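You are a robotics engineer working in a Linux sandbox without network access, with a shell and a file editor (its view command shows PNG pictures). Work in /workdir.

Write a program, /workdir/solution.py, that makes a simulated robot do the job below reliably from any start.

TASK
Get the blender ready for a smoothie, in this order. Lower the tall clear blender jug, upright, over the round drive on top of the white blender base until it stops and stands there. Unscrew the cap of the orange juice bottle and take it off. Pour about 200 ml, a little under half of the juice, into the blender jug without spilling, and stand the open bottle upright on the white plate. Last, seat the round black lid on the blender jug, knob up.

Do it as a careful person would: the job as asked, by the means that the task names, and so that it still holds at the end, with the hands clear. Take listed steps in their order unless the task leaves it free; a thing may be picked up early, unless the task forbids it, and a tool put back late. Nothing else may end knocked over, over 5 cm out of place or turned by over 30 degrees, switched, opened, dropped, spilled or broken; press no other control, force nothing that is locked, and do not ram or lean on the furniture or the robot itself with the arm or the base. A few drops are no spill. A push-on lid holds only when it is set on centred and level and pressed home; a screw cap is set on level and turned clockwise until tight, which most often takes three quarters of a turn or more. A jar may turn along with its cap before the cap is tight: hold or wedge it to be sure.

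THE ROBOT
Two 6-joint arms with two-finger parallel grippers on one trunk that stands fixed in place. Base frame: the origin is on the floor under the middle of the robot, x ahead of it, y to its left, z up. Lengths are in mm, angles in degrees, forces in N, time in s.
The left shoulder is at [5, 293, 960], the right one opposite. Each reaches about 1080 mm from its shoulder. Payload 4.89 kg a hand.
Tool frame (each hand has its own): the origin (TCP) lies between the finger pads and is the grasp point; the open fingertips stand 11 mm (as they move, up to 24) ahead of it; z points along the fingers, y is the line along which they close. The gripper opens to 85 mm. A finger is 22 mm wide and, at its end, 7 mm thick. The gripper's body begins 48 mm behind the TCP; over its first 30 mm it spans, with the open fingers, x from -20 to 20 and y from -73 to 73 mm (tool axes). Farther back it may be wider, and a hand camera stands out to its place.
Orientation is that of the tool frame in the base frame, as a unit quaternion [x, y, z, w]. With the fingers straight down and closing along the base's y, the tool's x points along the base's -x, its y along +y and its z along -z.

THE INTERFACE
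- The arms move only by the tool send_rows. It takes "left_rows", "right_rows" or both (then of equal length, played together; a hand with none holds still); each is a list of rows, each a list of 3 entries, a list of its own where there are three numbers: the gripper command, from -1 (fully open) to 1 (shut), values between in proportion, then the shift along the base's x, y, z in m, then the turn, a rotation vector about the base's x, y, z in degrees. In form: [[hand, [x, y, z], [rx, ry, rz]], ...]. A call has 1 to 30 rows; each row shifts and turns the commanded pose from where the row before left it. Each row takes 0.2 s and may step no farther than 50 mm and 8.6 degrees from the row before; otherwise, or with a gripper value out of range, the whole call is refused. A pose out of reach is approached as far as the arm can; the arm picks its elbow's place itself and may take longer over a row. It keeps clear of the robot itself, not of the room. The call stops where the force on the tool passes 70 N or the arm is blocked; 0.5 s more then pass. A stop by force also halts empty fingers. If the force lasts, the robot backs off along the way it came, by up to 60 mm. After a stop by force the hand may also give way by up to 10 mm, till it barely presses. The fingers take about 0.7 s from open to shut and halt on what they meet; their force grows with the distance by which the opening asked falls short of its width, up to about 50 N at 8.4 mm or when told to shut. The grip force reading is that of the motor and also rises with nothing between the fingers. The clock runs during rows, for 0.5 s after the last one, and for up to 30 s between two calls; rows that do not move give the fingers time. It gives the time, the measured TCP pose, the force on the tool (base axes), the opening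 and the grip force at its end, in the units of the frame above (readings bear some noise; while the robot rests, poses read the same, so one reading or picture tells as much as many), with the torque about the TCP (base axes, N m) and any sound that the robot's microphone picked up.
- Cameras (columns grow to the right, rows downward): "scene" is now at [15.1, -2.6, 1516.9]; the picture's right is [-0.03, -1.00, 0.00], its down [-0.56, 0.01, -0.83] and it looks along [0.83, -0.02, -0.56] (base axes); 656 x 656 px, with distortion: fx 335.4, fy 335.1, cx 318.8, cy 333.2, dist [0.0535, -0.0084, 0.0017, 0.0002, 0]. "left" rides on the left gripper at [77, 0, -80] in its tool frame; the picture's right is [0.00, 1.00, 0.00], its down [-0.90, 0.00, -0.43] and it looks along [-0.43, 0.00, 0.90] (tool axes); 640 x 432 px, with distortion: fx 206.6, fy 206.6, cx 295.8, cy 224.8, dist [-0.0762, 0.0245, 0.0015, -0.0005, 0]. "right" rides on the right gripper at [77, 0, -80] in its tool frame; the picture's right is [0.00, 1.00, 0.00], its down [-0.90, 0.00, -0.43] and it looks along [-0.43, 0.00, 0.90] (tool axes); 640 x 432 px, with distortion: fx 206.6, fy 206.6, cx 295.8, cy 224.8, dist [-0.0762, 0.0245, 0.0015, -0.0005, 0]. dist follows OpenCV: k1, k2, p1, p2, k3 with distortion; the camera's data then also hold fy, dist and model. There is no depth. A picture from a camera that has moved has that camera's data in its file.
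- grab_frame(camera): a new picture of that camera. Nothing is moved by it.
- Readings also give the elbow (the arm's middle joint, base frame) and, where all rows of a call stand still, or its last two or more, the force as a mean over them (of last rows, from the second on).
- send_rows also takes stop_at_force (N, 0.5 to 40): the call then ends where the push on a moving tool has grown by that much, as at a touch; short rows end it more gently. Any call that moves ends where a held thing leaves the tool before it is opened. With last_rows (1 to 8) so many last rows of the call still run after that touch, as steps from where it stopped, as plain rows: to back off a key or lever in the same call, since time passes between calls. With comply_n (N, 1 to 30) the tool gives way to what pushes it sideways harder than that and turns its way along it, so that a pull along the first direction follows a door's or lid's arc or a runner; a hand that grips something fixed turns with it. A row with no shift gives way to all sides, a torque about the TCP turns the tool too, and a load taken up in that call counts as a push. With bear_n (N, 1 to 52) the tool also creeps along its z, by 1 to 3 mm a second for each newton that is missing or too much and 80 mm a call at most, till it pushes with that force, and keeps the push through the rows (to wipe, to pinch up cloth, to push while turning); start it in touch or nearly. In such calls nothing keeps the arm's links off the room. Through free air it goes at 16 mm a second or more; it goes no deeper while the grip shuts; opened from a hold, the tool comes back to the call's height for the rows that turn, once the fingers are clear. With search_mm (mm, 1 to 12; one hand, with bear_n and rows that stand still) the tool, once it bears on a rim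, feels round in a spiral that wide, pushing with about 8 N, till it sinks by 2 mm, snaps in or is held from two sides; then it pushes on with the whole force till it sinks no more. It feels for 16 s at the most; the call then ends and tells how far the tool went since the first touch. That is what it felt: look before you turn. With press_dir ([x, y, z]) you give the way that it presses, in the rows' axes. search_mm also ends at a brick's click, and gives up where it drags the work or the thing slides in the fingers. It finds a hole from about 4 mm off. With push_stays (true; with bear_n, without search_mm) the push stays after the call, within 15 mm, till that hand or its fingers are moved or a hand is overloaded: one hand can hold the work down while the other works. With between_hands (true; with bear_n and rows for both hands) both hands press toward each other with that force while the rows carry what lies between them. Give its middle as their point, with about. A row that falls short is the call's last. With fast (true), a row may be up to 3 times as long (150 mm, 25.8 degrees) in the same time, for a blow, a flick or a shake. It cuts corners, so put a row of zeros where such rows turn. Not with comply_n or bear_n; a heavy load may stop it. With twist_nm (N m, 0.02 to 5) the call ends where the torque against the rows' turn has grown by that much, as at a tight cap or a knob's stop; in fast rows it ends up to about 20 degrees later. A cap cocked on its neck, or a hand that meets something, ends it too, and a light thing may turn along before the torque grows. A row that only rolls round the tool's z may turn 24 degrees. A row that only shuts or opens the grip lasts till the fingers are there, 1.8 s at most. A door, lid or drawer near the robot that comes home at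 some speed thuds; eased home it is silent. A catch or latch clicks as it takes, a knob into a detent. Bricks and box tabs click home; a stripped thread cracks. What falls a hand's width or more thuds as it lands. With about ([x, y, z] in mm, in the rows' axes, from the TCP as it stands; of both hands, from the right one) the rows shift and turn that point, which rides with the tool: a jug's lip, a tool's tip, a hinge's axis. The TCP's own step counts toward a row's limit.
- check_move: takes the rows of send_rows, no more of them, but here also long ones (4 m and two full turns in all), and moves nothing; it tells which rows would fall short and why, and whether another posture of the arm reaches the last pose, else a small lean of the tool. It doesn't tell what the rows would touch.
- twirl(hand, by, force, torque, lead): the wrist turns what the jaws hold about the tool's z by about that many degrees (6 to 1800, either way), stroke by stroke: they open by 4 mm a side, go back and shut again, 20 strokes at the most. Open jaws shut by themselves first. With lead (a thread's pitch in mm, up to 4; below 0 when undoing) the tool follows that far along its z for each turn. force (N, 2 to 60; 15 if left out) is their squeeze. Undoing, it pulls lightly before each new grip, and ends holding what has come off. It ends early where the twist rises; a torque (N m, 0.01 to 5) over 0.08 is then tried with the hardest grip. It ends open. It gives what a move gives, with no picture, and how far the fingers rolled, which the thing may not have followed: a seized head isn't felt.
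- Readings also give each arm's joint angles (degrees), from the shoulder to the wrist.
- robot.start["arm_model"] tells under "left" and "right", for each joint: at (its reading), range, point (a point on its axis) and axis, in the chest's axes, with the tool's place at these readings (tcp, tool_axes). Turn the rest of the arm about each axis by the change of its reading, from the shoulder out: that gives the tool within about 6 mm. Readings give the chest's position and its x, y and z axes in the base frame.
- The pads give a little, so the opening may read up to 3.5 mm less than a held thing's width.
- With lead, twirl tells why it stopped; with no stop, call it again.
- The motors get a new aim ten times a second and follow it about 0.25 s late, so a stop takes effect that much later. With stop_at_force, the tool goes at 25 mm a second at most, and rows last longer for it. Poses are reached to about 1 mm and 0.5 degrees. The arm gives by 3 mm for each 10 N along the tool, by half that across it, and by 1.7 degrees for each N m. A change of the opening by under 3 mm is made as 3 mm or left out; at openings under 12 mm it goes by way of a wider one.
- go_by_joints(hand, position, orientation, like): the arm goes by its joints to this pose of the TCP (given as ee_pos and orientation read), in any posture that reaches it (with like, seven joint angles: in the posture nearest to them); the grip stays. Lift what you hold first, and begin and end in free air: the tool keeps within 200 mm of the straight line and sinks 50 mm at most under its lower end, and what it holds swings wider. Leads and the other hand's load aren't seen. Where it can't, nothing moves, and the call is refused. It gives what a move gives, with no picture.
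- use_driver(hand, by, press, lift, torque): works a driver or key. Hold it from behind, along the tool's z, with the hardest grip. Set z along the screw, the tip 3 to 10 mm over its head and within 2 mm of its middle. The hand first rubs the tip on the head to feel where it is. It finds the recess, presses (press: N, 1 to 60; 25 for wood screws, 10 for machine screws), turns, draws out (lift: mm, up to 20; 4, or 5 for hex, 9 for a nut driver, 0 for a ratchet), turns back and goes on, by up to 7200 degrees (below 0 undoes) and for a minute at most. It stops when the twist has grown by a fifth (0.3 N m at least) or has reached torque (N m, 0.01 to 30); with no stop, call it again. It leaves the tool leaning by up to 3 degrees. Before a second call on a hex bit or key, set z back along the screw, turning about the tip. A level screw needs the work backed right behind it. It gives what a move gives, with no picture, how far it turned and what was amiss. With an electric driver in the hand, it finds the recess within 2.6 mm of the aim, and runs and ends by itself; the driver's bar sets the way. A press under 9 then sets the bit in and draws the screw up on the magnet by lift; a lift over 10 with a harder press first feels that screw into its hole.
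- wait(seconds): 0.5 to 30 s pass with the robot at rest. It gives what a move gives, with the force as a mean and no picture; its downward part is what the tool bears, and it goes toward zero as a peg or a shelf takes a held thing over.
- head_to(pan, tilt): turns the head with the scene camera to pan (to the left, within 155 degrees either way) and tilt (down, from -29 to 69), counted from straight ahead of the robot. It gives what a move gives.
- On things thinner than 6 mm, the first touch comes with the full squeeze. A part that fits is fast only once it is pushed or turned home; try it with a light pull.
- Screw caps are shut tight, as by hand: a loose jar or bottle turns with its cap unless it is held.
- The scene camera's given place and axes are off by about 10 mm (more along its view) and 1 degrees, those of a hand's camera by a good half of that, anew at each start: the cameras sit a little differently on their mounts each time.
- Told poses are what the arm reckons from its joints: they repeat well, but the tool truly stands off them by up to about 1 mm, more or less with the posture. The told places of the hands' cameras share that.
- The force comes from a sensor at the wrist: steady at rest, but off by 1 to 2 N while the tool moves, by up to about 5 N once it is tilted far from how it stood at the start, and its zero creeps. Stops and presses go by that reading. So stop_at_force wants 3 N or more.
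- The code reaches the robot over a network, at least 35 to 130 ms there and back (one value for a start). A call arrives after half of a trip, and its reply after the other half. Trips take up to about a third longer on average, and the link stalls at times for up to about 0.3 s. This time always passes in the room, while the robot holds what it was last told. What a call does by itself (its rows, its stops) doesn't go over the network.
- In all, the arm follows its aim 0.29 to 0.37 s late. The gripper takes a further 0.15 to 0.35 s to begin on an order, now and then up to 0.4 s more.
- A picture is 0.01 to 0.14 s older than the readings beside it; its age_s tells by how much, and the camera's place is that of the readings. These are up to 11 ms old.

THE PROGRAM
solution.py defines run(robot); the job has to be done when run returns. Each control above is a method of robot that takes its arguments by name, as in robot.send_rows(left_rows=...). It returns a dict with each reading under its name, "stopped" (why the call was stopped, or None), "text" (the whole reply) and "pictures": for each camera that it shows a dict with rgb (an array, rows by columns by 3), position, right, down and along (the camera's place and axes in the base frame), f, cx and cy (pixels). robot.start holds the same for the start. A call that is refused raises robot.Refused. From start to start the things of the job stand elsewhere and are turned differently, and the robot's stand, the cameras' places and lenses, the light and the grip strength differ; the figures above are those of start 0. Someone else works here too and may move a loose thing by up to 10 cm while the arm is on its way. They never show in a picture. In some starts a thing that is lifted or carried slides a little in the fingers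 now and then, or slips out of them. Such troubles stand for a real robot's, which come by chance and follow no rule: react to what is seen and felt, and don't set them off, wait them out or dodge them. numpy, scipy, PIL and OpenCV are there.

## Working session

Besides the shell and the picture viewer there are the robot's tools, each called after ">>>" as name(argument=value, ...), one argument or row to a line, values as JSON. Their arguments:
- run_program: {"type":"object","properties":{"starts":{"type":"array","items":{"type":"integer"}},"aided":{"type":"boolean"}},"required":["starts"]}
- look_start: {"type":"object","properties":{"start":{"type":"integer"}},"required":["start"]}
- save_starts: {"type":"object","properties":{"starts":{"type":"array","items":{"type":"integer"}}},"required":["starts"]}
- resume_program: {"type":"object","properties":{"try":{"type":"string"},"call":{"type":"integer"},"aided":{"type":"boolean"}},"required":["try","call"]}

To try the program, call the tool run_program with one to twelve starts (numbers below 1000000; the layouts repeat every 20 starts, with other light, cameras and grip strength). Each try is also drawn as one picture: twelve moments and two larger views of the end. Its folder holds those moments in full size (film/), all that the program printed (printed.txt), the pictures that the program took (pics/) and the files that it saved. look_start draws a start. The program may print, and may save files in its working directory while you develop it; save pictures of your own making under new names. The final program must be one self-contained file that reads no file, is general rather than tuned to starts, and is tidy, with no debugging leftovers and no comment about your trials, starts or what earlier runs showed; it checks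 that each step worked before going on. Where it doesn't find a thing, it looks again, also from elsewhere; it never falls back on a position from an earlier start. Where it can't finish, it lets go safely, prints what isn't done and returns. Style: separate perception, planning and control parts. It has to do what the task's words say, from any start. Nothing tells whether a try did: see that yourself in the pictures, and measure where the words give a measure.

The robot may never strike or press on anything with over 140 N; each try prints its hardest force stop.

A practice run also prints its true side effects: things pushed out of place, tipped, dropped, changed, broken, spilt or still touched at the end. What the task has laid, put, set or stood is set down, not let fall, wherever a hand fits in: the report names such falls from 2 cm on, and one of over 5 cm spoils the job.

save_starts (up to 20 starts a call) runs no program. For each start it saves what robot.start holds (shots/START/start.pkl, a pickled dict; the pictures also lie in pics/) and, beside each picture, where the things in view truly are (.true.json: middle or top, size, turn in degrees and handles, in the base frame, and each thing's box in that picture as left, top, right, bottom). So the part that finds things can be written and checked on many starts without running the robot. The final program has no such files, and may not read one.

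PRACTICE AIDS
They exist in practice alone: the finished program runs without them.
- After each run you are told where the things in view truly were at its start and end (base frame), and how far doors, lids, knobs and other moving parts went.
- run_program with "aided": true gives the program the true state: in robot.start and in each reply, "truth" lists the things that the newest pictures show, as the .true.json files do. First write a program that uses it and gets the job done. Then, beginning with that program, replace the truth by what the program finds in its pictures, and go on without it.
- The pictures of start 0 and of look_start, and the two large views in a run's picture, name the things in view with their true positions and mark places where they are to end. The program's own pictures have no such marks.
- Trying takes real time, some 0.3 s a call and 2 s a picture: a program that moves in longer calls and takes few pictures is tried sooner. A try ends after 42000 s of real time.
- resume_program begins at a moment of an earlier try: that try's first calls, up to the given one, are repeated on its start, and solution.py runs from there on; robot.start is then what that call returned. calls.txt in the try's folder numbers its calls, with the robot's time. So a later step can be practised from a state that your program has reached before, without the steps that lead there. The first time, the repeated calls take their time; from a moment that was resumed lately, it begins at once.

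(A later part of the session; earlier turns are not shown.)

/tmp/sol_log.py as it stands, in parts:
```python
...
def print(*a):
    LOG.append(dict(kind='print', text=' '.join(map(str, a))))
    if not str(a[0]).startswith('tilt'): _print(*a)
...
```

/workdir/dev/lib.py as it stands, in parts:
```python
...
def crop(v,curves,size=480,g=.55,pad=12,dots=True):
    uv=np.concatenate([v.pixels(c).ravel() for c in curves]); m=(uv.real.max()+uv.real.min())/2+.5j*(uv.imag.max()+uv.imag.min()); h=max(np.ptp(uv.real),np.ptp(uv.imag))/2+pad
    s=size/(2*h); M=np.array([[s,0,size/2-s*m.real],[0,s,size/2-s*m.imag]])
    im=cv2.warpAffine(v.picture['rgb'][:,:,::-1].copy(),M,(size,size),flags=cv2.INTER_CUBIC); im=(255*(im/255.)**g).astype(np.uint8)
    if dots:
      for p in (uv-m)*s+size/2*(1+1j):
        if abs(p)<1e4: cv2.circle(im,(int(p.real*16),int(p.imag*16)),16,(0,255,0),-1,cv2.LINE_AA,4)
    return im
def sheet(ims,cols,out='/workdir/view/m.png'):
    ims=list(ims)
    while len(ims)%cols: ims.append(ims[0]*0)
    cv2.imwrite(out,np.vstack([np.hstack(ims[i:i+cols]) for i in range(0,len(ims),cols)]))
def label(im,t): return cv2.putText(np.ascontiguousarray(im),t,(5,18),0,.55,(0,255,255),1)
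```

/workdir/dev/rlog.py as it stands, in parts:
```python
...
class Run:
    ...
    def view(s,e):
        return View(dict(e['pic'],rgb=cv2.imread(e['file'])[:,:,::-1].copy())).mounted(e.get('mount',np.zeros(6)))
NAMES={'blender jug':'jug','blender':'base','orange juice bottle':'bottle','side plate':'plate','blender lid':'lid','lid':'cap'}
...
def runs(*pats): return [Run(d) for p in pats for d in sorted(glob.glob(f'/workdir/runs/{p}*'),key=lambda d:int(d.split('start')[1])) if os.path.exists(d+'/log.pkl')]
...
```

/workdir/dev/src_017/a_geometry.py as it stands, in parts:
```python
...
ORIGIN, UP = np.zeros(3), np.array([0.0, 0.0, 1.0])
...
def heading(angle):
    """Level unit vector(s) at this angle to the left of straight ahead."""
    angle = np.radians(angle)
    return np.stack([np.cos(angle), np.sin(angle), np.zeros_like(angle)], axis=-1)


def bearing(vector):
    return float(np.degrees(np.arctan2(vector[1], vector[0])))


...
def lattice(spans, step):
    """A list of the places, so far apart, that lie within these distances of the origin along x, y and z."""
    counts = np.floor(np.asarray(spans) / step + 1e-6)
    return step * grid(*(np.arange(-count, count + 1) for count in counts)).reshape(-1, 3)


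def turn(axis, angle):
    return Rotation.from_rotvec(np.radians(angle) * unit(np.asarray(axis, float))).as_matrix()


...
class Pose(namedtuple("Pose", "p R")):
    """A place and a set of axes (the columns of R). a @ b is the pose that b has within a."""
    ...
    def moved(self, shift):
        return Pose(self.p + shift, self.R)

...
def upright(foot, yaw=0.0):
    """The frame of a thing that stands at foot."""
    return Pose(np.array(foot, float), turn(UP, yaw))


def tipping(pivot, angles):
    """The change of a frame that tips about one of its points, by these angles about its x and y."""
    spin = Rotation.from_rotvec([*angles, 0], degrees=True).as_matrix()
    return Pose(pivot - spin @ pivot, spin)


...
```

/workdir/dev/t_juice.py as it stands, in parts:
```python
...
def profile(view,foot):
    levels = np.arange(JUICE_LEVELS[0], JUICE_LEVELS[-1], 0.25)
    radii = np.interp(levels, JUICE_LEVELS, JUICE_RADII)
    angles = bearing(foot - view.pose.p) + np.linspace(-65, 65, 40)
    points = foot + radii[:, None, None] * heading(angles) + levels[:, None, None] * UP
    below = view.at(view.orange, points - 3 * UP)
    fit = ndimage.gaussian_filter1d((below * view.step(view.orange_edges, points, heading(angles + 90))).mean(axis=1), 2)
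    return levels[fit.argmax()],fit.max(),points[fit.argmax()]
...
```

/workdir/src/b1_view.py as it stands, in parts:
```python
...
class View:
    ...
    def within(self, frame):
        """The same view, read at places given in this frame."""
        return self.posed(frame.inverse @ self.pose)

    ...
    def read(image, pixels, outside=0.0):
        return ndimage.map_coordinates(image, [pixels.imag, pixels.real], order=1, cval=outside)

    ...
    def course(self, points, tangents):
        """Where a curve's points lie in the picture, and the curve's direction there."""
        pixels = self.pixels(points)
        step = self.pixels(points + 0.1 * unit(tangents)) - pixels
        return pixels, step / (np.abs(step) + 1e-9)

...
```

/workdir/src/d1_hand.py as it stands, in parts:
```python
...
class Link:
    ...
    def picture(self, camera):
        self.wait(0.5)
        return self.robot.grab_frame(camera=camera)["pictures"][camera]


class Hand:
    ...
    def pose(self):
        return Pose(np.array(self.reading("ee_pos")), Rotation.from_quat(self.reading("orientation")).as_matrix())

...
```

View /workdir/view/m.png

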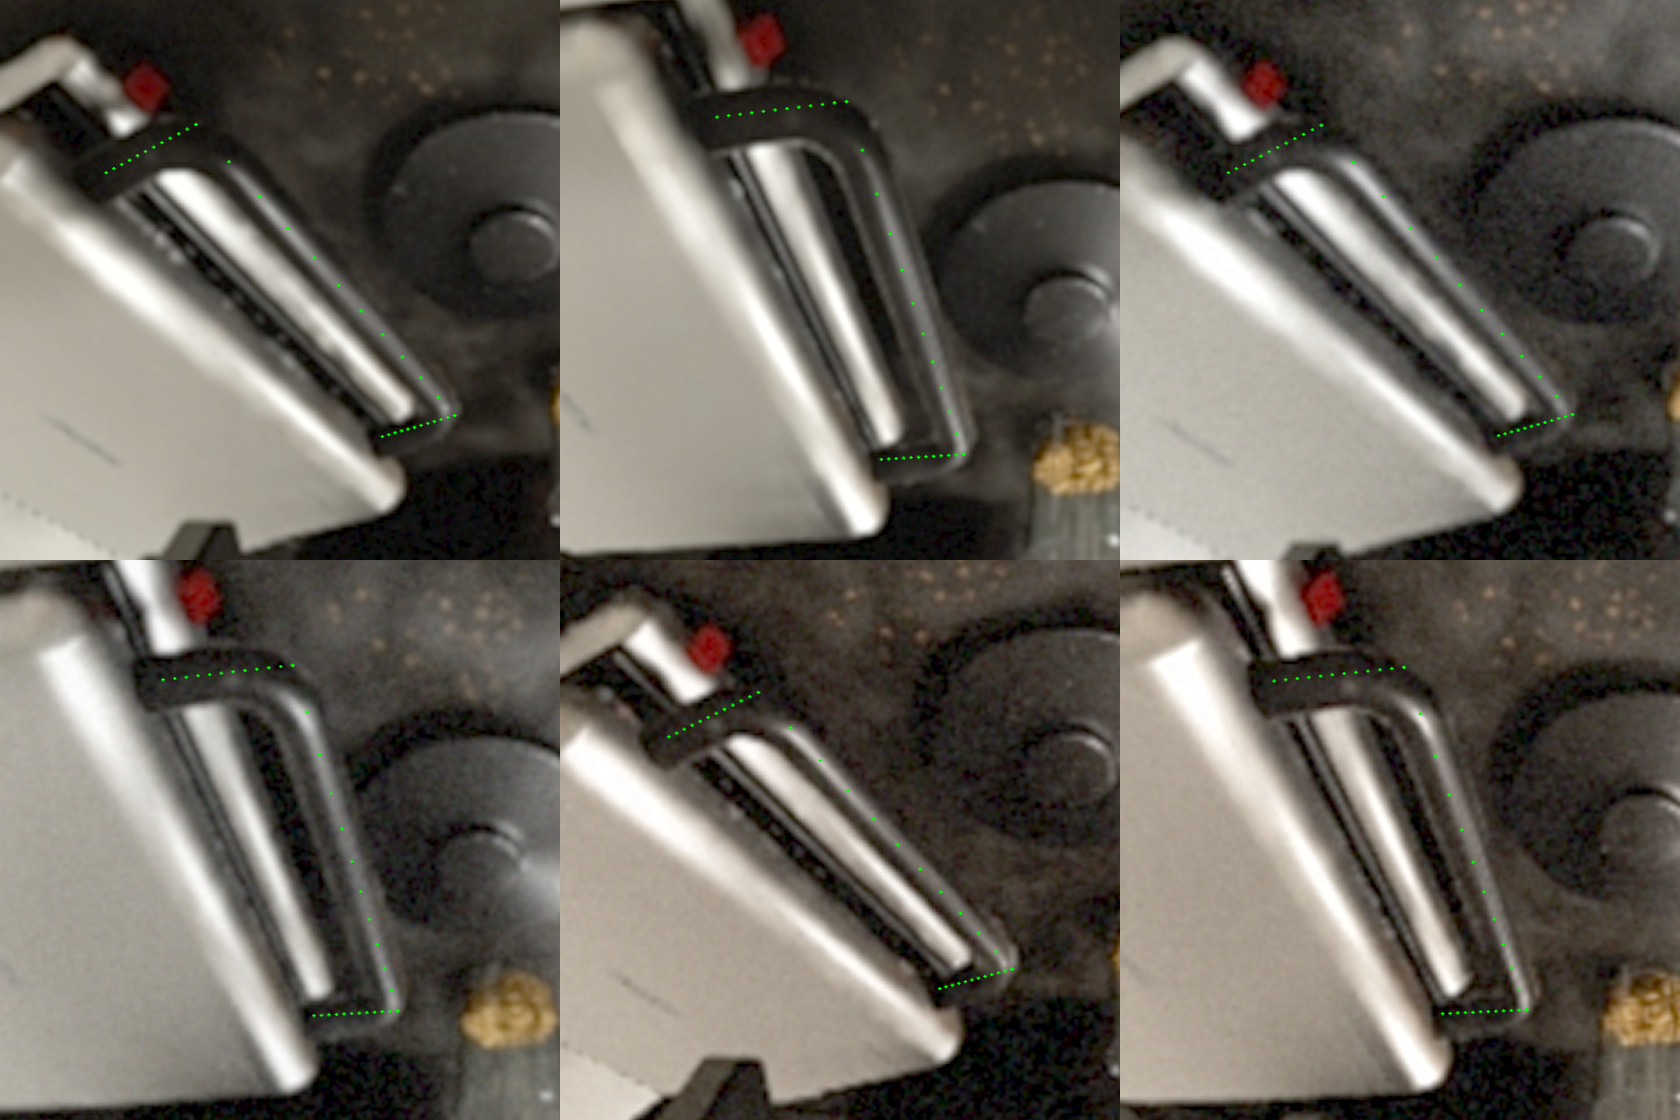

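```bash
cd /workdir/dev; cat > t_l12.py <<'E'
from rlog import *
for name in ('021_start8','021_start23','021_start13'):
    r=Run(name); raw={}
    for e in r.G:
        for t in e['read'].get('truth') or []: raw.setdefault(t['name'],t)
    room=np.array(raw['sandwich press switch']['centre'])-[197,845,958]
    print(name,room)
    for k,t in raw.items():
        if k in NAMES or 'cord' in k or 'plug' in k: continue
        print('  ',k,np.array(t['centre'])-room,t.get('size'),t.get('yaw'),[np.array(h)-room for h in t.get('handles',[])])
ims=[]
for r in runs('021'):
    es=[e for e in r.G if 'lid' in e['held'] and 'lid' in e['now']][:2]
    for e in es:
        im=cv2.imread(e['file'])[60:330,60:540]; t=e['now']['lid']['raw']
        ims.append(label((255*(im/255.)**.7).astype(np.uint8),f"{r.name[4:]} {e['n']} tilt {t['tilt']} yaw {t['yaw']}"))
sheet(ims[:16],4)
E
python3 t_l12.py
```

```text
021_start8 [ 422. -635.    0.]
   blender speed dial [ 205.  565. 1015.] None None [array([ 206.,  565., 1015.])]
   blender drive [ 298.  565. 1076.] None None []
   bread bin lid [ 313.  215. 1046.] None None [array([222., 215., 983.])]
   cereal beaker [  88. 1155.  985.] [80.0, 78.0, 110.0] 90.0 []
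   air fryer timer dial [ 146. 1310. 1160.] None None [array([ 145., 1310., 1160.])]
   bread bin [ 379.  215. 1022.] [380.0, 262.0, 185.0] -90.0 []
   sandwich press plate [ 311.  955. 1023.] None None [array([ 151.,  955., 1015.])]
   sandwich press [334. 955. 964.] [300.0, 263.0, 67.0] -90.0 []
   sandwich press switch [197. 845. 958.] None None [array([195., 845., 951.])]
   air fryer basket [ 215. 1355. 1018.] None None [array([  90., 1355., 1036.])]
   air fryer temperature dial [ 146. 1400. 1160.] None None [array([ 145., 1400., 1160.])]
   dining top drawer [ 215. 1335.  723.] None None [array([  -8., 1335.,  753.])]
   air fryer [ 296. 1355. 1085.] [270.0, 285.0, 310.0] -90.0 []
021_start23 [ 522. -585.    0.]
   blender drive [ 298.  565. 1076.] None None []
   bread bin lid [ 313.  215. 1046.] None None [array([222., 215., 983.])]
   blender speed dial [ 205.  565. 1015.] None None [array([ 206.,  565., 1015.])]
   sandwich press switch [197. 845. 958.] None None [array([195., 845., 951.])]
   cereal beaker [  88. 1155.  985.] [80.0, 78.0, 110.0] 90.0 []
   bread bin [ 379.  215. 1022.] [380.0, 262.0, 185.0] -90.0 []
   sandwich press plate [ 311.  955. 1023.] None None [array([ 150.,  955., 1015.])]
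   sandwich press [334. 955. 964.] [300.0, 263.0, 67.0] -90.0 []
   air fryer timer dial [ 146. 1310. 1160.] None None [array([ 145., 1310., 1160.])]
   air fryer basket [ 215. 1355. 1018.] None None [array([  90., 1355., 1036.])]
   air fryer temperature dial [ 146. 1400. 1160.] None None [array([ 145., 1400., 1160.])]
   air fryer [ 295. 1355. 1085.] [270.0, 285.0, 310.0] -90.0 []
021_start13 [ 472. -635.    0.]
   blender drive [ 294.  644. 1076.] None None []
   bread bin lid [ 313.  215. 1046.] None None [array([222., 215., 983.])]
   air fryer timer dial [ 146. 1310. 1160.] None None [array([ 145., 1310., 1160.])]
   cereal beaker [  88. 1155.  985.] [80.0, 78.0, 110.0] 90.0 []
   blender speed dial [ 203.  662. 1015.] None None [array([ 204.,  662., 1015.])]
   sandwich press switch [197. 845. 958.] None None [array([195., 845., 951.])]
   sandwich press plate [ 311.  955. 1023.] None None [array([ 151.,  955., 1015.])]
   bread bin [ 379.  215. 1022.] [380.0, 262.0, 185.0] -90.0 []
   sandwich press [334. 955. 964.] [300.0, 263.0, 67.0] -90.0 []
```

View /workdir/view/m.png

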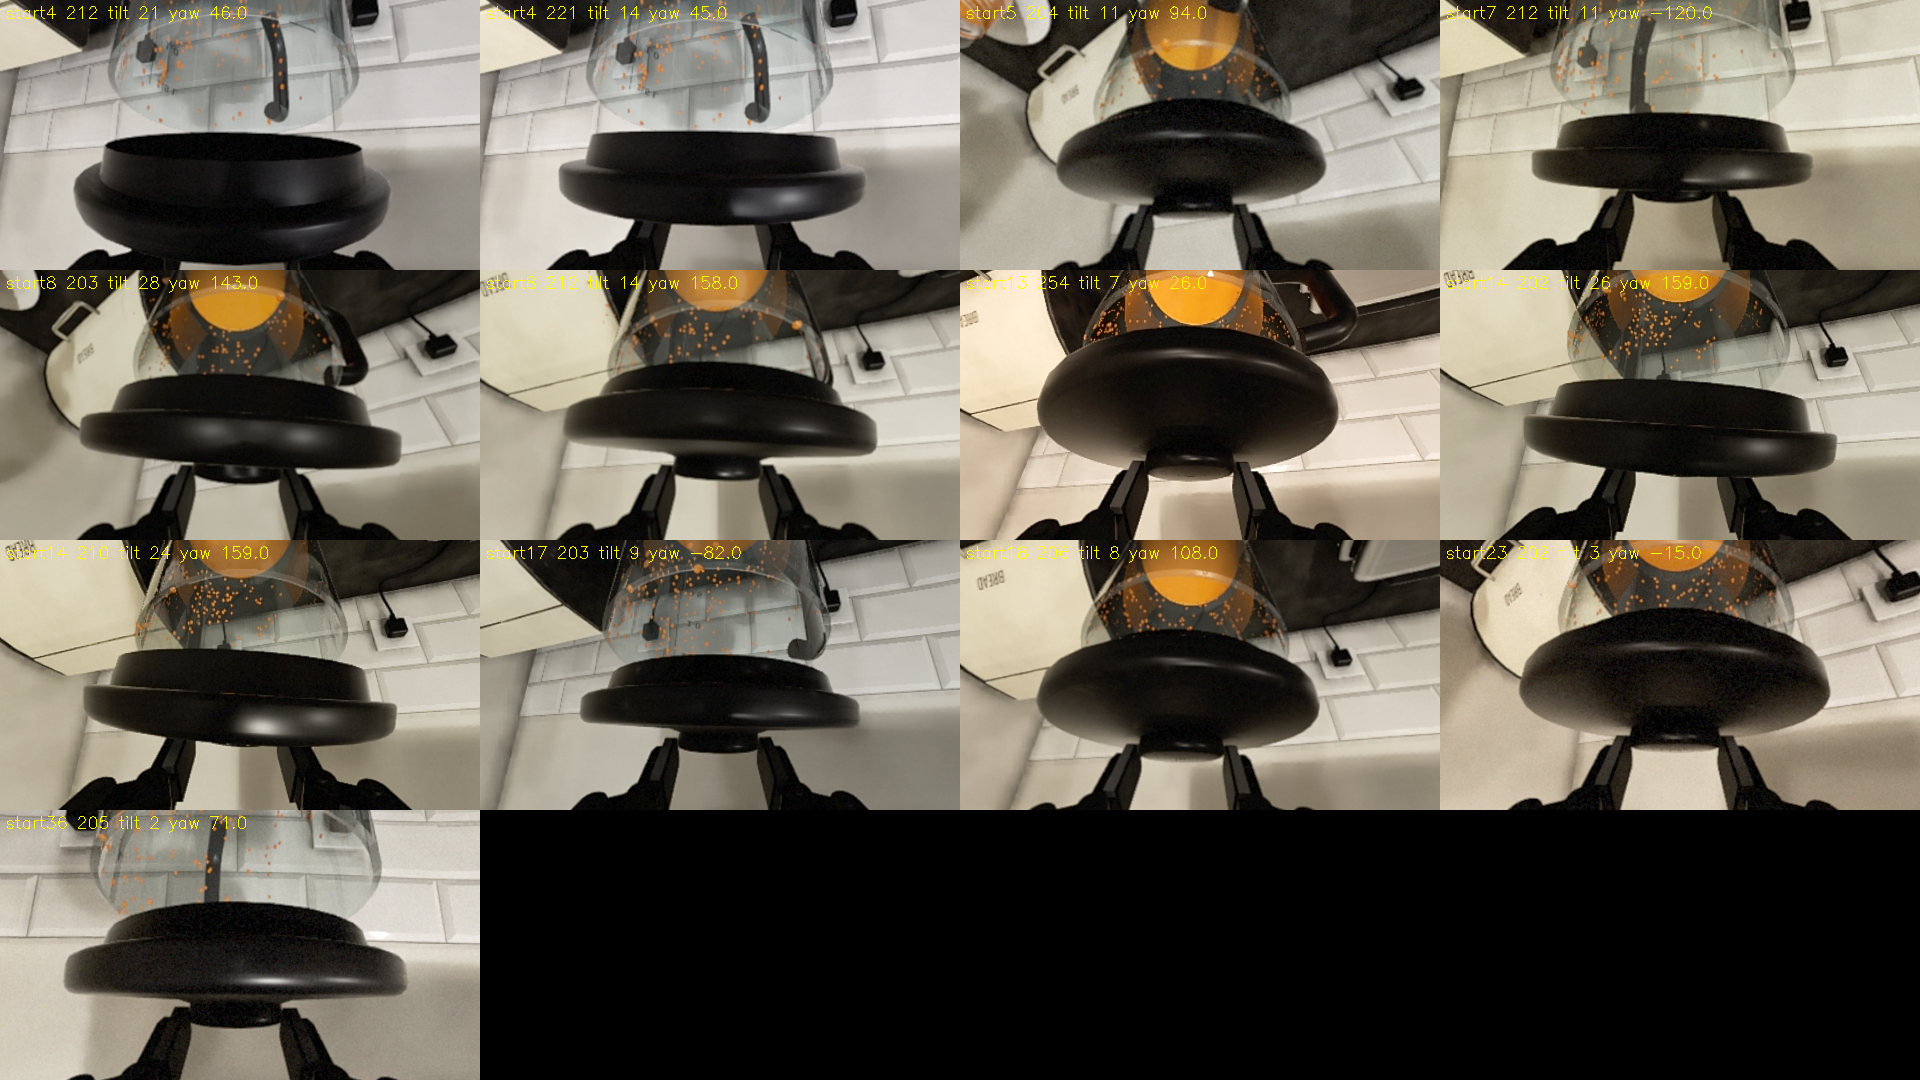

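```bash
cd /workdir/dev; cat > t_l13.py <<'E'
from rlog import *
PROF=np.array([[61,0],[72.5,13],[72.5,20],[71.3,23.5],[68,26],[24,37],[21,39.5]],float)
def silhouette(view,feet,profile,count=48):
    angles=np.arange(count)*360.0/count
    eye=view.pose.p-feet
    out,high=(eye@heading(angles).T)[...,None],eye[...,2,None,None]
    r,z=profile[np.arctan2(profile[:,0]-out,high-profile[:,1]).argmax(axis=-1)].T if feet.ndim==1 else np.moveaxis(profile[np.arctan2(profile[:,0]-out,high-profile[:,1]).argmax(axis=-1)],-1,0)
    return feet[...,None,:]+r[...,None]*heading(angles)+z[...,None]*UP,heading(angles+90)
def contrast(view,points,tangents,widths):
    pixels,direction=view.course(points,tangents)
    across=1j*direction*view.picture['f']/np.linalg.norm(points-view.pose.p,axis=-1)
    return np.mean([np.clip(view.read(view.dim,pixels-w*across,np.nan)-view.read(view.dim,pixels+w*across,np.nan),-1,1) for w in widths],axis=0)
def match(view,feet,prof=None,widths=(0.5,1.5)):
    return -np.nan_to_num(contrast(view,*silhouette(view,feet,PROF if prof is None else prof),widths)).mean(axis=-1)
def data():
    D=[]
    for r in runs('016','017','018','019','020','021'):
        for e in r.G:
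            t=e['now'].get('lid')
            if t and e['args']['camera']=='left' and t['foot'][2]>1200 and ('lid' in e['held'] or e['where'].endswith('seat_lid/look')):
                v=r.view(e); v.dim=np.log(v.light+4); D.append((r.name,e,v,t['raw']))
    return D
def frame_of(x,yaw):
    f=upright(x[:3],yaw)@tipping(ORIGIN,x[3:5]); return f.moved(-19.5*f.R[:,2])
if __name__=='__main__':
    ims=[]; X=[]
    for name,e,v,t in data():
        yaw=bearing(Pose(*e['pose']).R[:,2]); c=np.array(t['centre'])
        tr=[(match(v.within(frame_of(np.r_[c,t['tilt']*heading(a)[:2]],yaw)),lattice([2,2,2],1)).max(),a) for a in range(0,360,10)]
        a=max(tr)[1]; x0=np.r_[c,t['tilt']*heading(a)[:2]]
        res=optimize.minimize(lambda d:-match(v.within(frame_of(x0+d,yaw)),ORIGIN),np.zeros(5),method='Nelder-Mead',options=dict(initial_simplex=np.vstack([np.zeros(5),np.eye(5)*1.5]),xatol=.05))
        x=x0+res.x; X.append((x,yaw)); print(name,e['n'],t['tilt'],x[3:],'err',turn(UP,-yaw)@res.x[:3],f'{-res.fun:.2f}')
        w=v.within(frame_of(x,yaw)); ims.append(label(crop(w,[silhouette(w,ORIGIN,PROF)[0]],size=480,pad=20)[110:370],f'{name} {e["n"]}'))
    pickle.dump(X,open('lidfit.pkl','wb')); sheet(ims[:24],4)
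E
python3 t_l13.py
```

```text
016_start2 259 5 [0.15 7.73] err [-2.36  0.06  1.28] 0.75
016_start2 266 0 [-0.05  1.86] err [-2.41 -0.24  1.55] 0.73
016_start2 270 0 [-0.25  1.11] err [-1.89 -0.24  2.86] 0.80
017_start12 211 9 [-0.37 12.46] err [-1.66 -0.55  0.53] 0.74
017_start12 220 0 [-0.06  0.17] err [ 0.44 -0.92  1.02] 0.80
021_start4 212 21 [ 16.3  -14.69] err [-0.71 -0.14  2.14] 0.13
021_start4 221 14 [ 0.6  13.13] err [ 4.56  0.53 -0.27] 0.35
021_start4 229 13 [ 0.41 12.71] err [0.85 0.65 0.35] 0.39
021_start4 237 13 [ 0.69 12.61] err [0.39 0.92 1.05] 0.39
021_start4 245 13 [ 0.47 12.1 ] err [1.44 0.25 1.34] 0.36
021_start4 253 13 [ 1.14 12.19] err [1.56 2.43 1.  ] 0.37
021_start5 204 11 [-0.37 14.17] err [-1.83  0.08  0.52] 0.75
021_start5 213 0 [0.03 0.95] err [-0.32  0.22  1.  ] 0.76
021_start7 212 11 [0.72 9.79] err [-1.62  0.96  2.09] 0.50
021_start7 221 0 [0.04 3.05] err [-2.67  0.45 -0.15] 0.68
021_start8 203 28 [ 3.95 25.84] err [0.29 0.8  1.1 ] 0.47
021_start8 212 14 [ 3.51 10.51] err [2.5  1.85 1.09] 0.78
021_start8 220 7 [4.74 1.82] err [3.57 3.45 1.66] 0.76
021_start8 229 6 [2.61 8.8 ] err [-2.23  0.66 -0.06] 0.71
021_start13 254 7 [-1.    9.41] err [-2.61  0.37  0.73] 0.78
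021_start13 263 0 [-0.25  0.49] err [-0.63  0.38  1.34] 0.82
021_start14 202 26 [ 3.24 28.03] err [ 2.54  2.37 -4.84] 0.34
021_start14 210 24 [22.73  2.44] err [2.33 2.61 1.46] 0.18
021_start14 218 12 [ 3.88 -8.35] err [-4.06 -2.33  1.35] 0.49
021_start14 227 17 [ 0.24 15.93] err [1.26 0.52 0.98] 0.79
021_start17 203 9 [0.82 1.45] err [ 9.66 -1.01  1.  ] 0.81
021_start17 212 0 [0.13 1.35] err [-0.66 -0.    0.57] 0.76
021_start18 206 8 [ 0.12 10.54] err [-1.75 -0.96  0.13] 0.77
021_start18 215 0 [-0.13  0.76] err [-0.83 -1.39  0.7 ] 0.81
021_start23 202 3 [0.44 6.3 ] err [-1.44 -0.16 -0.81] 0.80
021_start23 211 9 [-2.14 11.01] err [-1.8  -0.61  0.07] 0.69
021_start36 205 2 [-1.15 -3.15] err [ 2.91 -0.84  2.86] 0.70
021_start36 214 0 [0.09 3.52] err [-1.99  0.01 -0.06] 0.70
```

View /workdir/view/m.png

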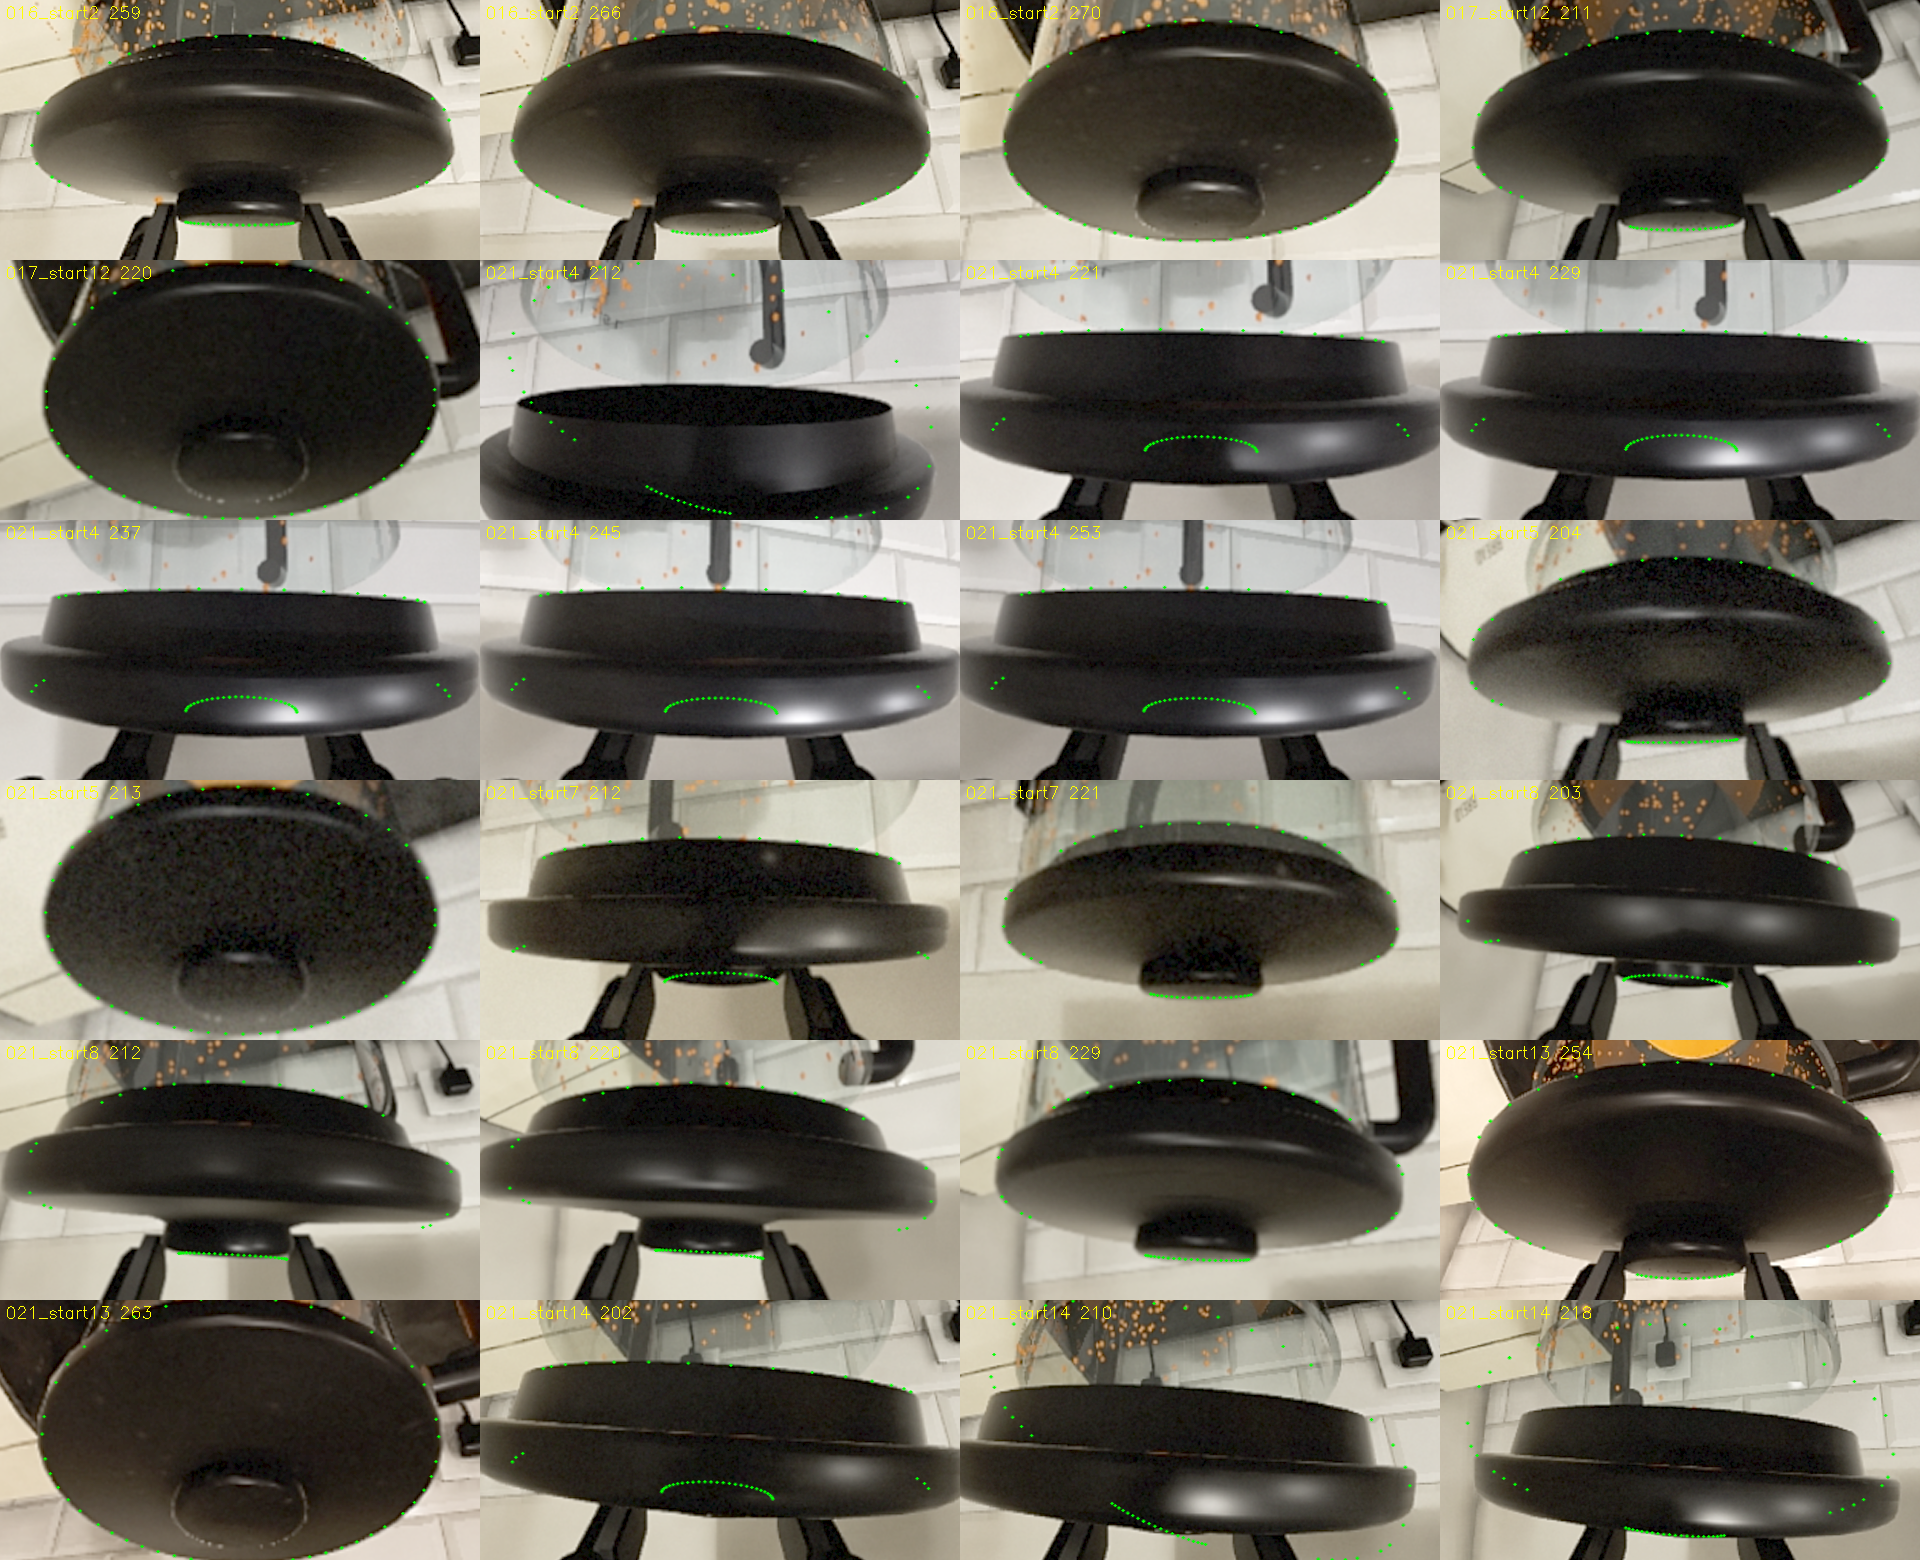

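```bash
cd /workdir/dev; cat > t_l14.py <<'E'
from t_l13 import *
def profile(q):
    a,b,c,d,e,f,g,h,i=q
    return np.array([[a,0],[b,c],[d-1.2,c],[d,c+1.5],[d,e],[d-.3*f,e+.7*(g-e)],[d-f,g],[30,g+1],[h,i-2.5],[h-2.5,i]])
Q=np.array([60.5,63,13,72.5,20,5,25.5,24,39.5])
def silhouette(view,feet,profile,count=40):
    radii,heights=profile.T
    offsets=radii.max()*np.sin(np.radians(np.linspace(-84,84,count)))
    toward=(feet-view.pose.p)[...,None,:]
    far=np.hypot(toward[...,0],toward[...,1])
    along=np.sqrt(np.maximum(far**2-offsets**2,1))
    with np.errstate(invalid='ignore'):
        chords=np.sqrt(radii**2-offsets[:,None]**2)
    slopes=(np.tile(heights,2)+toward[...,2:])/(along[...,None]+np.hstack([chords,-chords]))
    level=heading(np.degrees(np.arctan2(toward[...,1],toward[...,0])+np.arctan2(offsets,along)))
    low,high=(view.pose.p+along[...,None]*(level+pick(slopes,axis=-1)[...,None]*UP) for pick in (np.nanmin,np.nanmax))
    points=np.concatenate([low,high[...,::-1,:]],axis=-2)
    return points,np.roll(points,-1,axis=-2)-np.roll(points,1,axis=-2)
def match(view,feet,q=Q,widths=(0.5,1.5)):
    return np.nan_to_num(contrast(view,*silhouette(view,feet,profile(q)),widths)).mean(axis=-1)
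def fit(v,x0,yaw,q,prior=0,t=None):
    def cost(d):
        x=x0+d; c=-match(v.within(frame_of(x,yaw)),ORIGIN,q)
        if prior: c+=prior*(np.sum((x[:3]-t['centre'])**2)/2+(np.hypot(*x[3:])-t['tilt'])**2)
        return c
    res=optimize.minimize(cost,np.zeros(5),method='Nelder-Mead',options=dict(initial_simplex=np.vstack([np.zeros(5),np.eye(5)*1.2]),xatol=.05,fatol=1e-3))
    return x0+res.x,-res.fun
if __name__=='__main__':
    D=data(); X=[]; q=Q
    for name,e,v,t in D:
        yaw=bearing(Pose(*e['pose']).R[:,2]); c=np.array(t['centre'])
        tr=[(match(v.within(frame_of(np.r_[c,t['tilt']*heading(a)[:2]],yaw)),lattice([2,2,2],1)).max(),a) for a in range(0,360,10)]
        X.append((np.r_[c,t['tilt']*heading(max(tr)[1])[:2]],yaw))
    for it in range(5):
        X=[(fit(v,x,yaw,q,.01,t)[0],yaw) for (name,e,v,t),(x,yaw) in zip(D,X)]
        W=[v.within(frame_of(x,yaw)) for (name,e,v,t),(x,yaw) in zip(D,X)]
        res=optimize.minimize(lambda p:-np.mean([match(w,ORIGIN,p) for w in W]),q,method='Nelder-Mead',options=dict(initial_simplex=q+np.vstack([np.zeros(9),np.eye(9)*.8]),xatol=.05,fatol=1e-3)); q=res.x; print(q,res.fun,flush=True)
    ims=[]
    for (name,e,v,t),(x,yaw) in zip(D,X):
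        x,f=fit(v,x,yaw,q); print(name,e['n'],t['tilt'],x[3:],'err',turn(UP,-yaw)@(x[:3]-t['centre']),f'{f:.2f}')
        w=v.within(frame_of(x,yaw)); ims.append(label(crop(w,[silhouette(w,ORIGIN,profile(q))[0]],size=480,pad=20)[110:370],f'{name} {e["n"]}'))
    print(profile(q)); sheet(ims[4:20],4)
E
time python3 t_l14.py
```

```text
[60.1  63.87 12.77 72.61 21.47  3.46 24.79 25.36 38.35] -0.7633702754974365
[59.95 64.43 12.86 72.78 21.76  2.93 24.48 26.49 37.9 ] -0.7860438227653503
[59.91 65.09 12.92 72.9  21.81  2.75 24.36 26.38 37.83] -0.7906312346458435
[59.89 65.67 12.94 72.97 21.8   2.72 24.32 26.11 37.83] -0.7920857071876526
[59.88 66.46 12.95 73.01 21.83  2.63 24.27 26.14 37.8 ] -0.7929184436798096
016_start2 259 5 [0.32 4.15] err [-1.36  0.15  2.19] 0.78
016_start2 266 0 [ 0.07 -0.27] err [-1.51 -0.19  1.87] 0.72
016_start2 270 0 [-0.04 -0.59] err [-0.49 -0.19  1.62] 0.85
017_start12 211 9 [-0.28  8.93] err [-0.52 -0.53  0.72] 0.75
017_start12 220 0 [-0.26 -1.06] err [ 1.66 -0.93 -0.36] 0.81
021_start4 212 21 [ 0.25 20.3 ] err [-1.2  -0.5   1.05] 0.77
021_start4 221 14 [ 0.96 13.11] err [ 0.08 -0.3   1.44] 0.79
021_start4 229 13 [ 0.64 12.63] err [0.42 0.09 0.64] 0.77
021_start4 237 13 [ 0.97 12.83] err [0.57 0.79 0.81] 0.78
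021_start4 245 13 [ 0.36 12.93] err [0.37 0.28 0.94] 0.75
021_start4 253 13 [ 0.73 13.08] err [0.23 0.7  0.61] 0.76
021_start5 204 11 [-0.44 10.62] err [-0.86  0.14  1.53] 0.72
021_start5 213 0 [ 0.11 -0.51] err [ 1.31  0.09 -0.64] 0.79
021_start7 212 11 [ 0.47 11.  ] err [-0.66 -0.08  0.35] 0.89
021_start7 221 0 [-0.03  0.07] err [-1.3   0.34  0.49] 0.70
021_start8 203 28 [ 3.94 27.75] err [-1.21  0.45  0.21] 0.90
021_start8 212 14 [ 2.98 13.97] err [-1.9  -0.39  0.94] 0.83
021_start8 220 7 [3.2  5.92] err [-1.5  -0.22  0.41] 0.78
021_start8 229 6 [2.95 5.39] err [-1.    0.23  0.72] 0.69
021_start13 254 7 [-1.16  6.81] err [-1.49  0.36  0.79] 0.75
021_start13 263 0 [-0.46 -0.78] err [ 0.25  0.32 -0.03] 0.82
021_start14 202 26 [ 3.06 25.26] err [-0.42  0.64  0.11] 0.86
021_start14 210 24 [ 3.15 23.6 ] err [-0.63  0.64  1.2 ] 0.84
021_start14 218 12 [ 3.24 11.43] err [-0.11  0.24  0.65] 0.82
021_start14 227 17 [-0.05 18.07] err [ 0.25  0.33 -0.7 ] 0.91
021_start17 203 9 [0.8  9.19] err [-0.92  0.17  0.23] 0.88
021_start17 212 0 [ 0.07 -0.42] err [0.08 0.13 0.59] 0.77
021_start18 206 8 [-0.09  7.27] err [-0.76 -0.82  0.73] 0.80
021_start18 215 0 [-0.07 -0.55] err [ 0.49 -1.33 -0.61] 0.82
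021_start23 202 3 [0.46 2.92] err [-0.61 -0.23  0.18] 0.77
021_start23 211 9 [-2.16  9.2 ] err [-1.21 -0.62  0.08] 0.77
021_start36 205 2 [-0.55  3.04] err [-1.45 -0.08  0.37] 0.86
021_start36 214 0 [-0.06  0.06] err [-0.91  0.07  1.1 ] 0.71
[[59.88  0.  ]
 [66.46 12.95]
 [71.81 12.95]
 [73.01 14.45]
 [73.01 21.83]
 [72.22 23.54]
 [70.38 24.27]
 [30.   25.27]
 [26.14 35.3 ]
 [23.64 37.8 ]]
real	0m25.397s
user	0m25.125s
sys	0m0.398s
```

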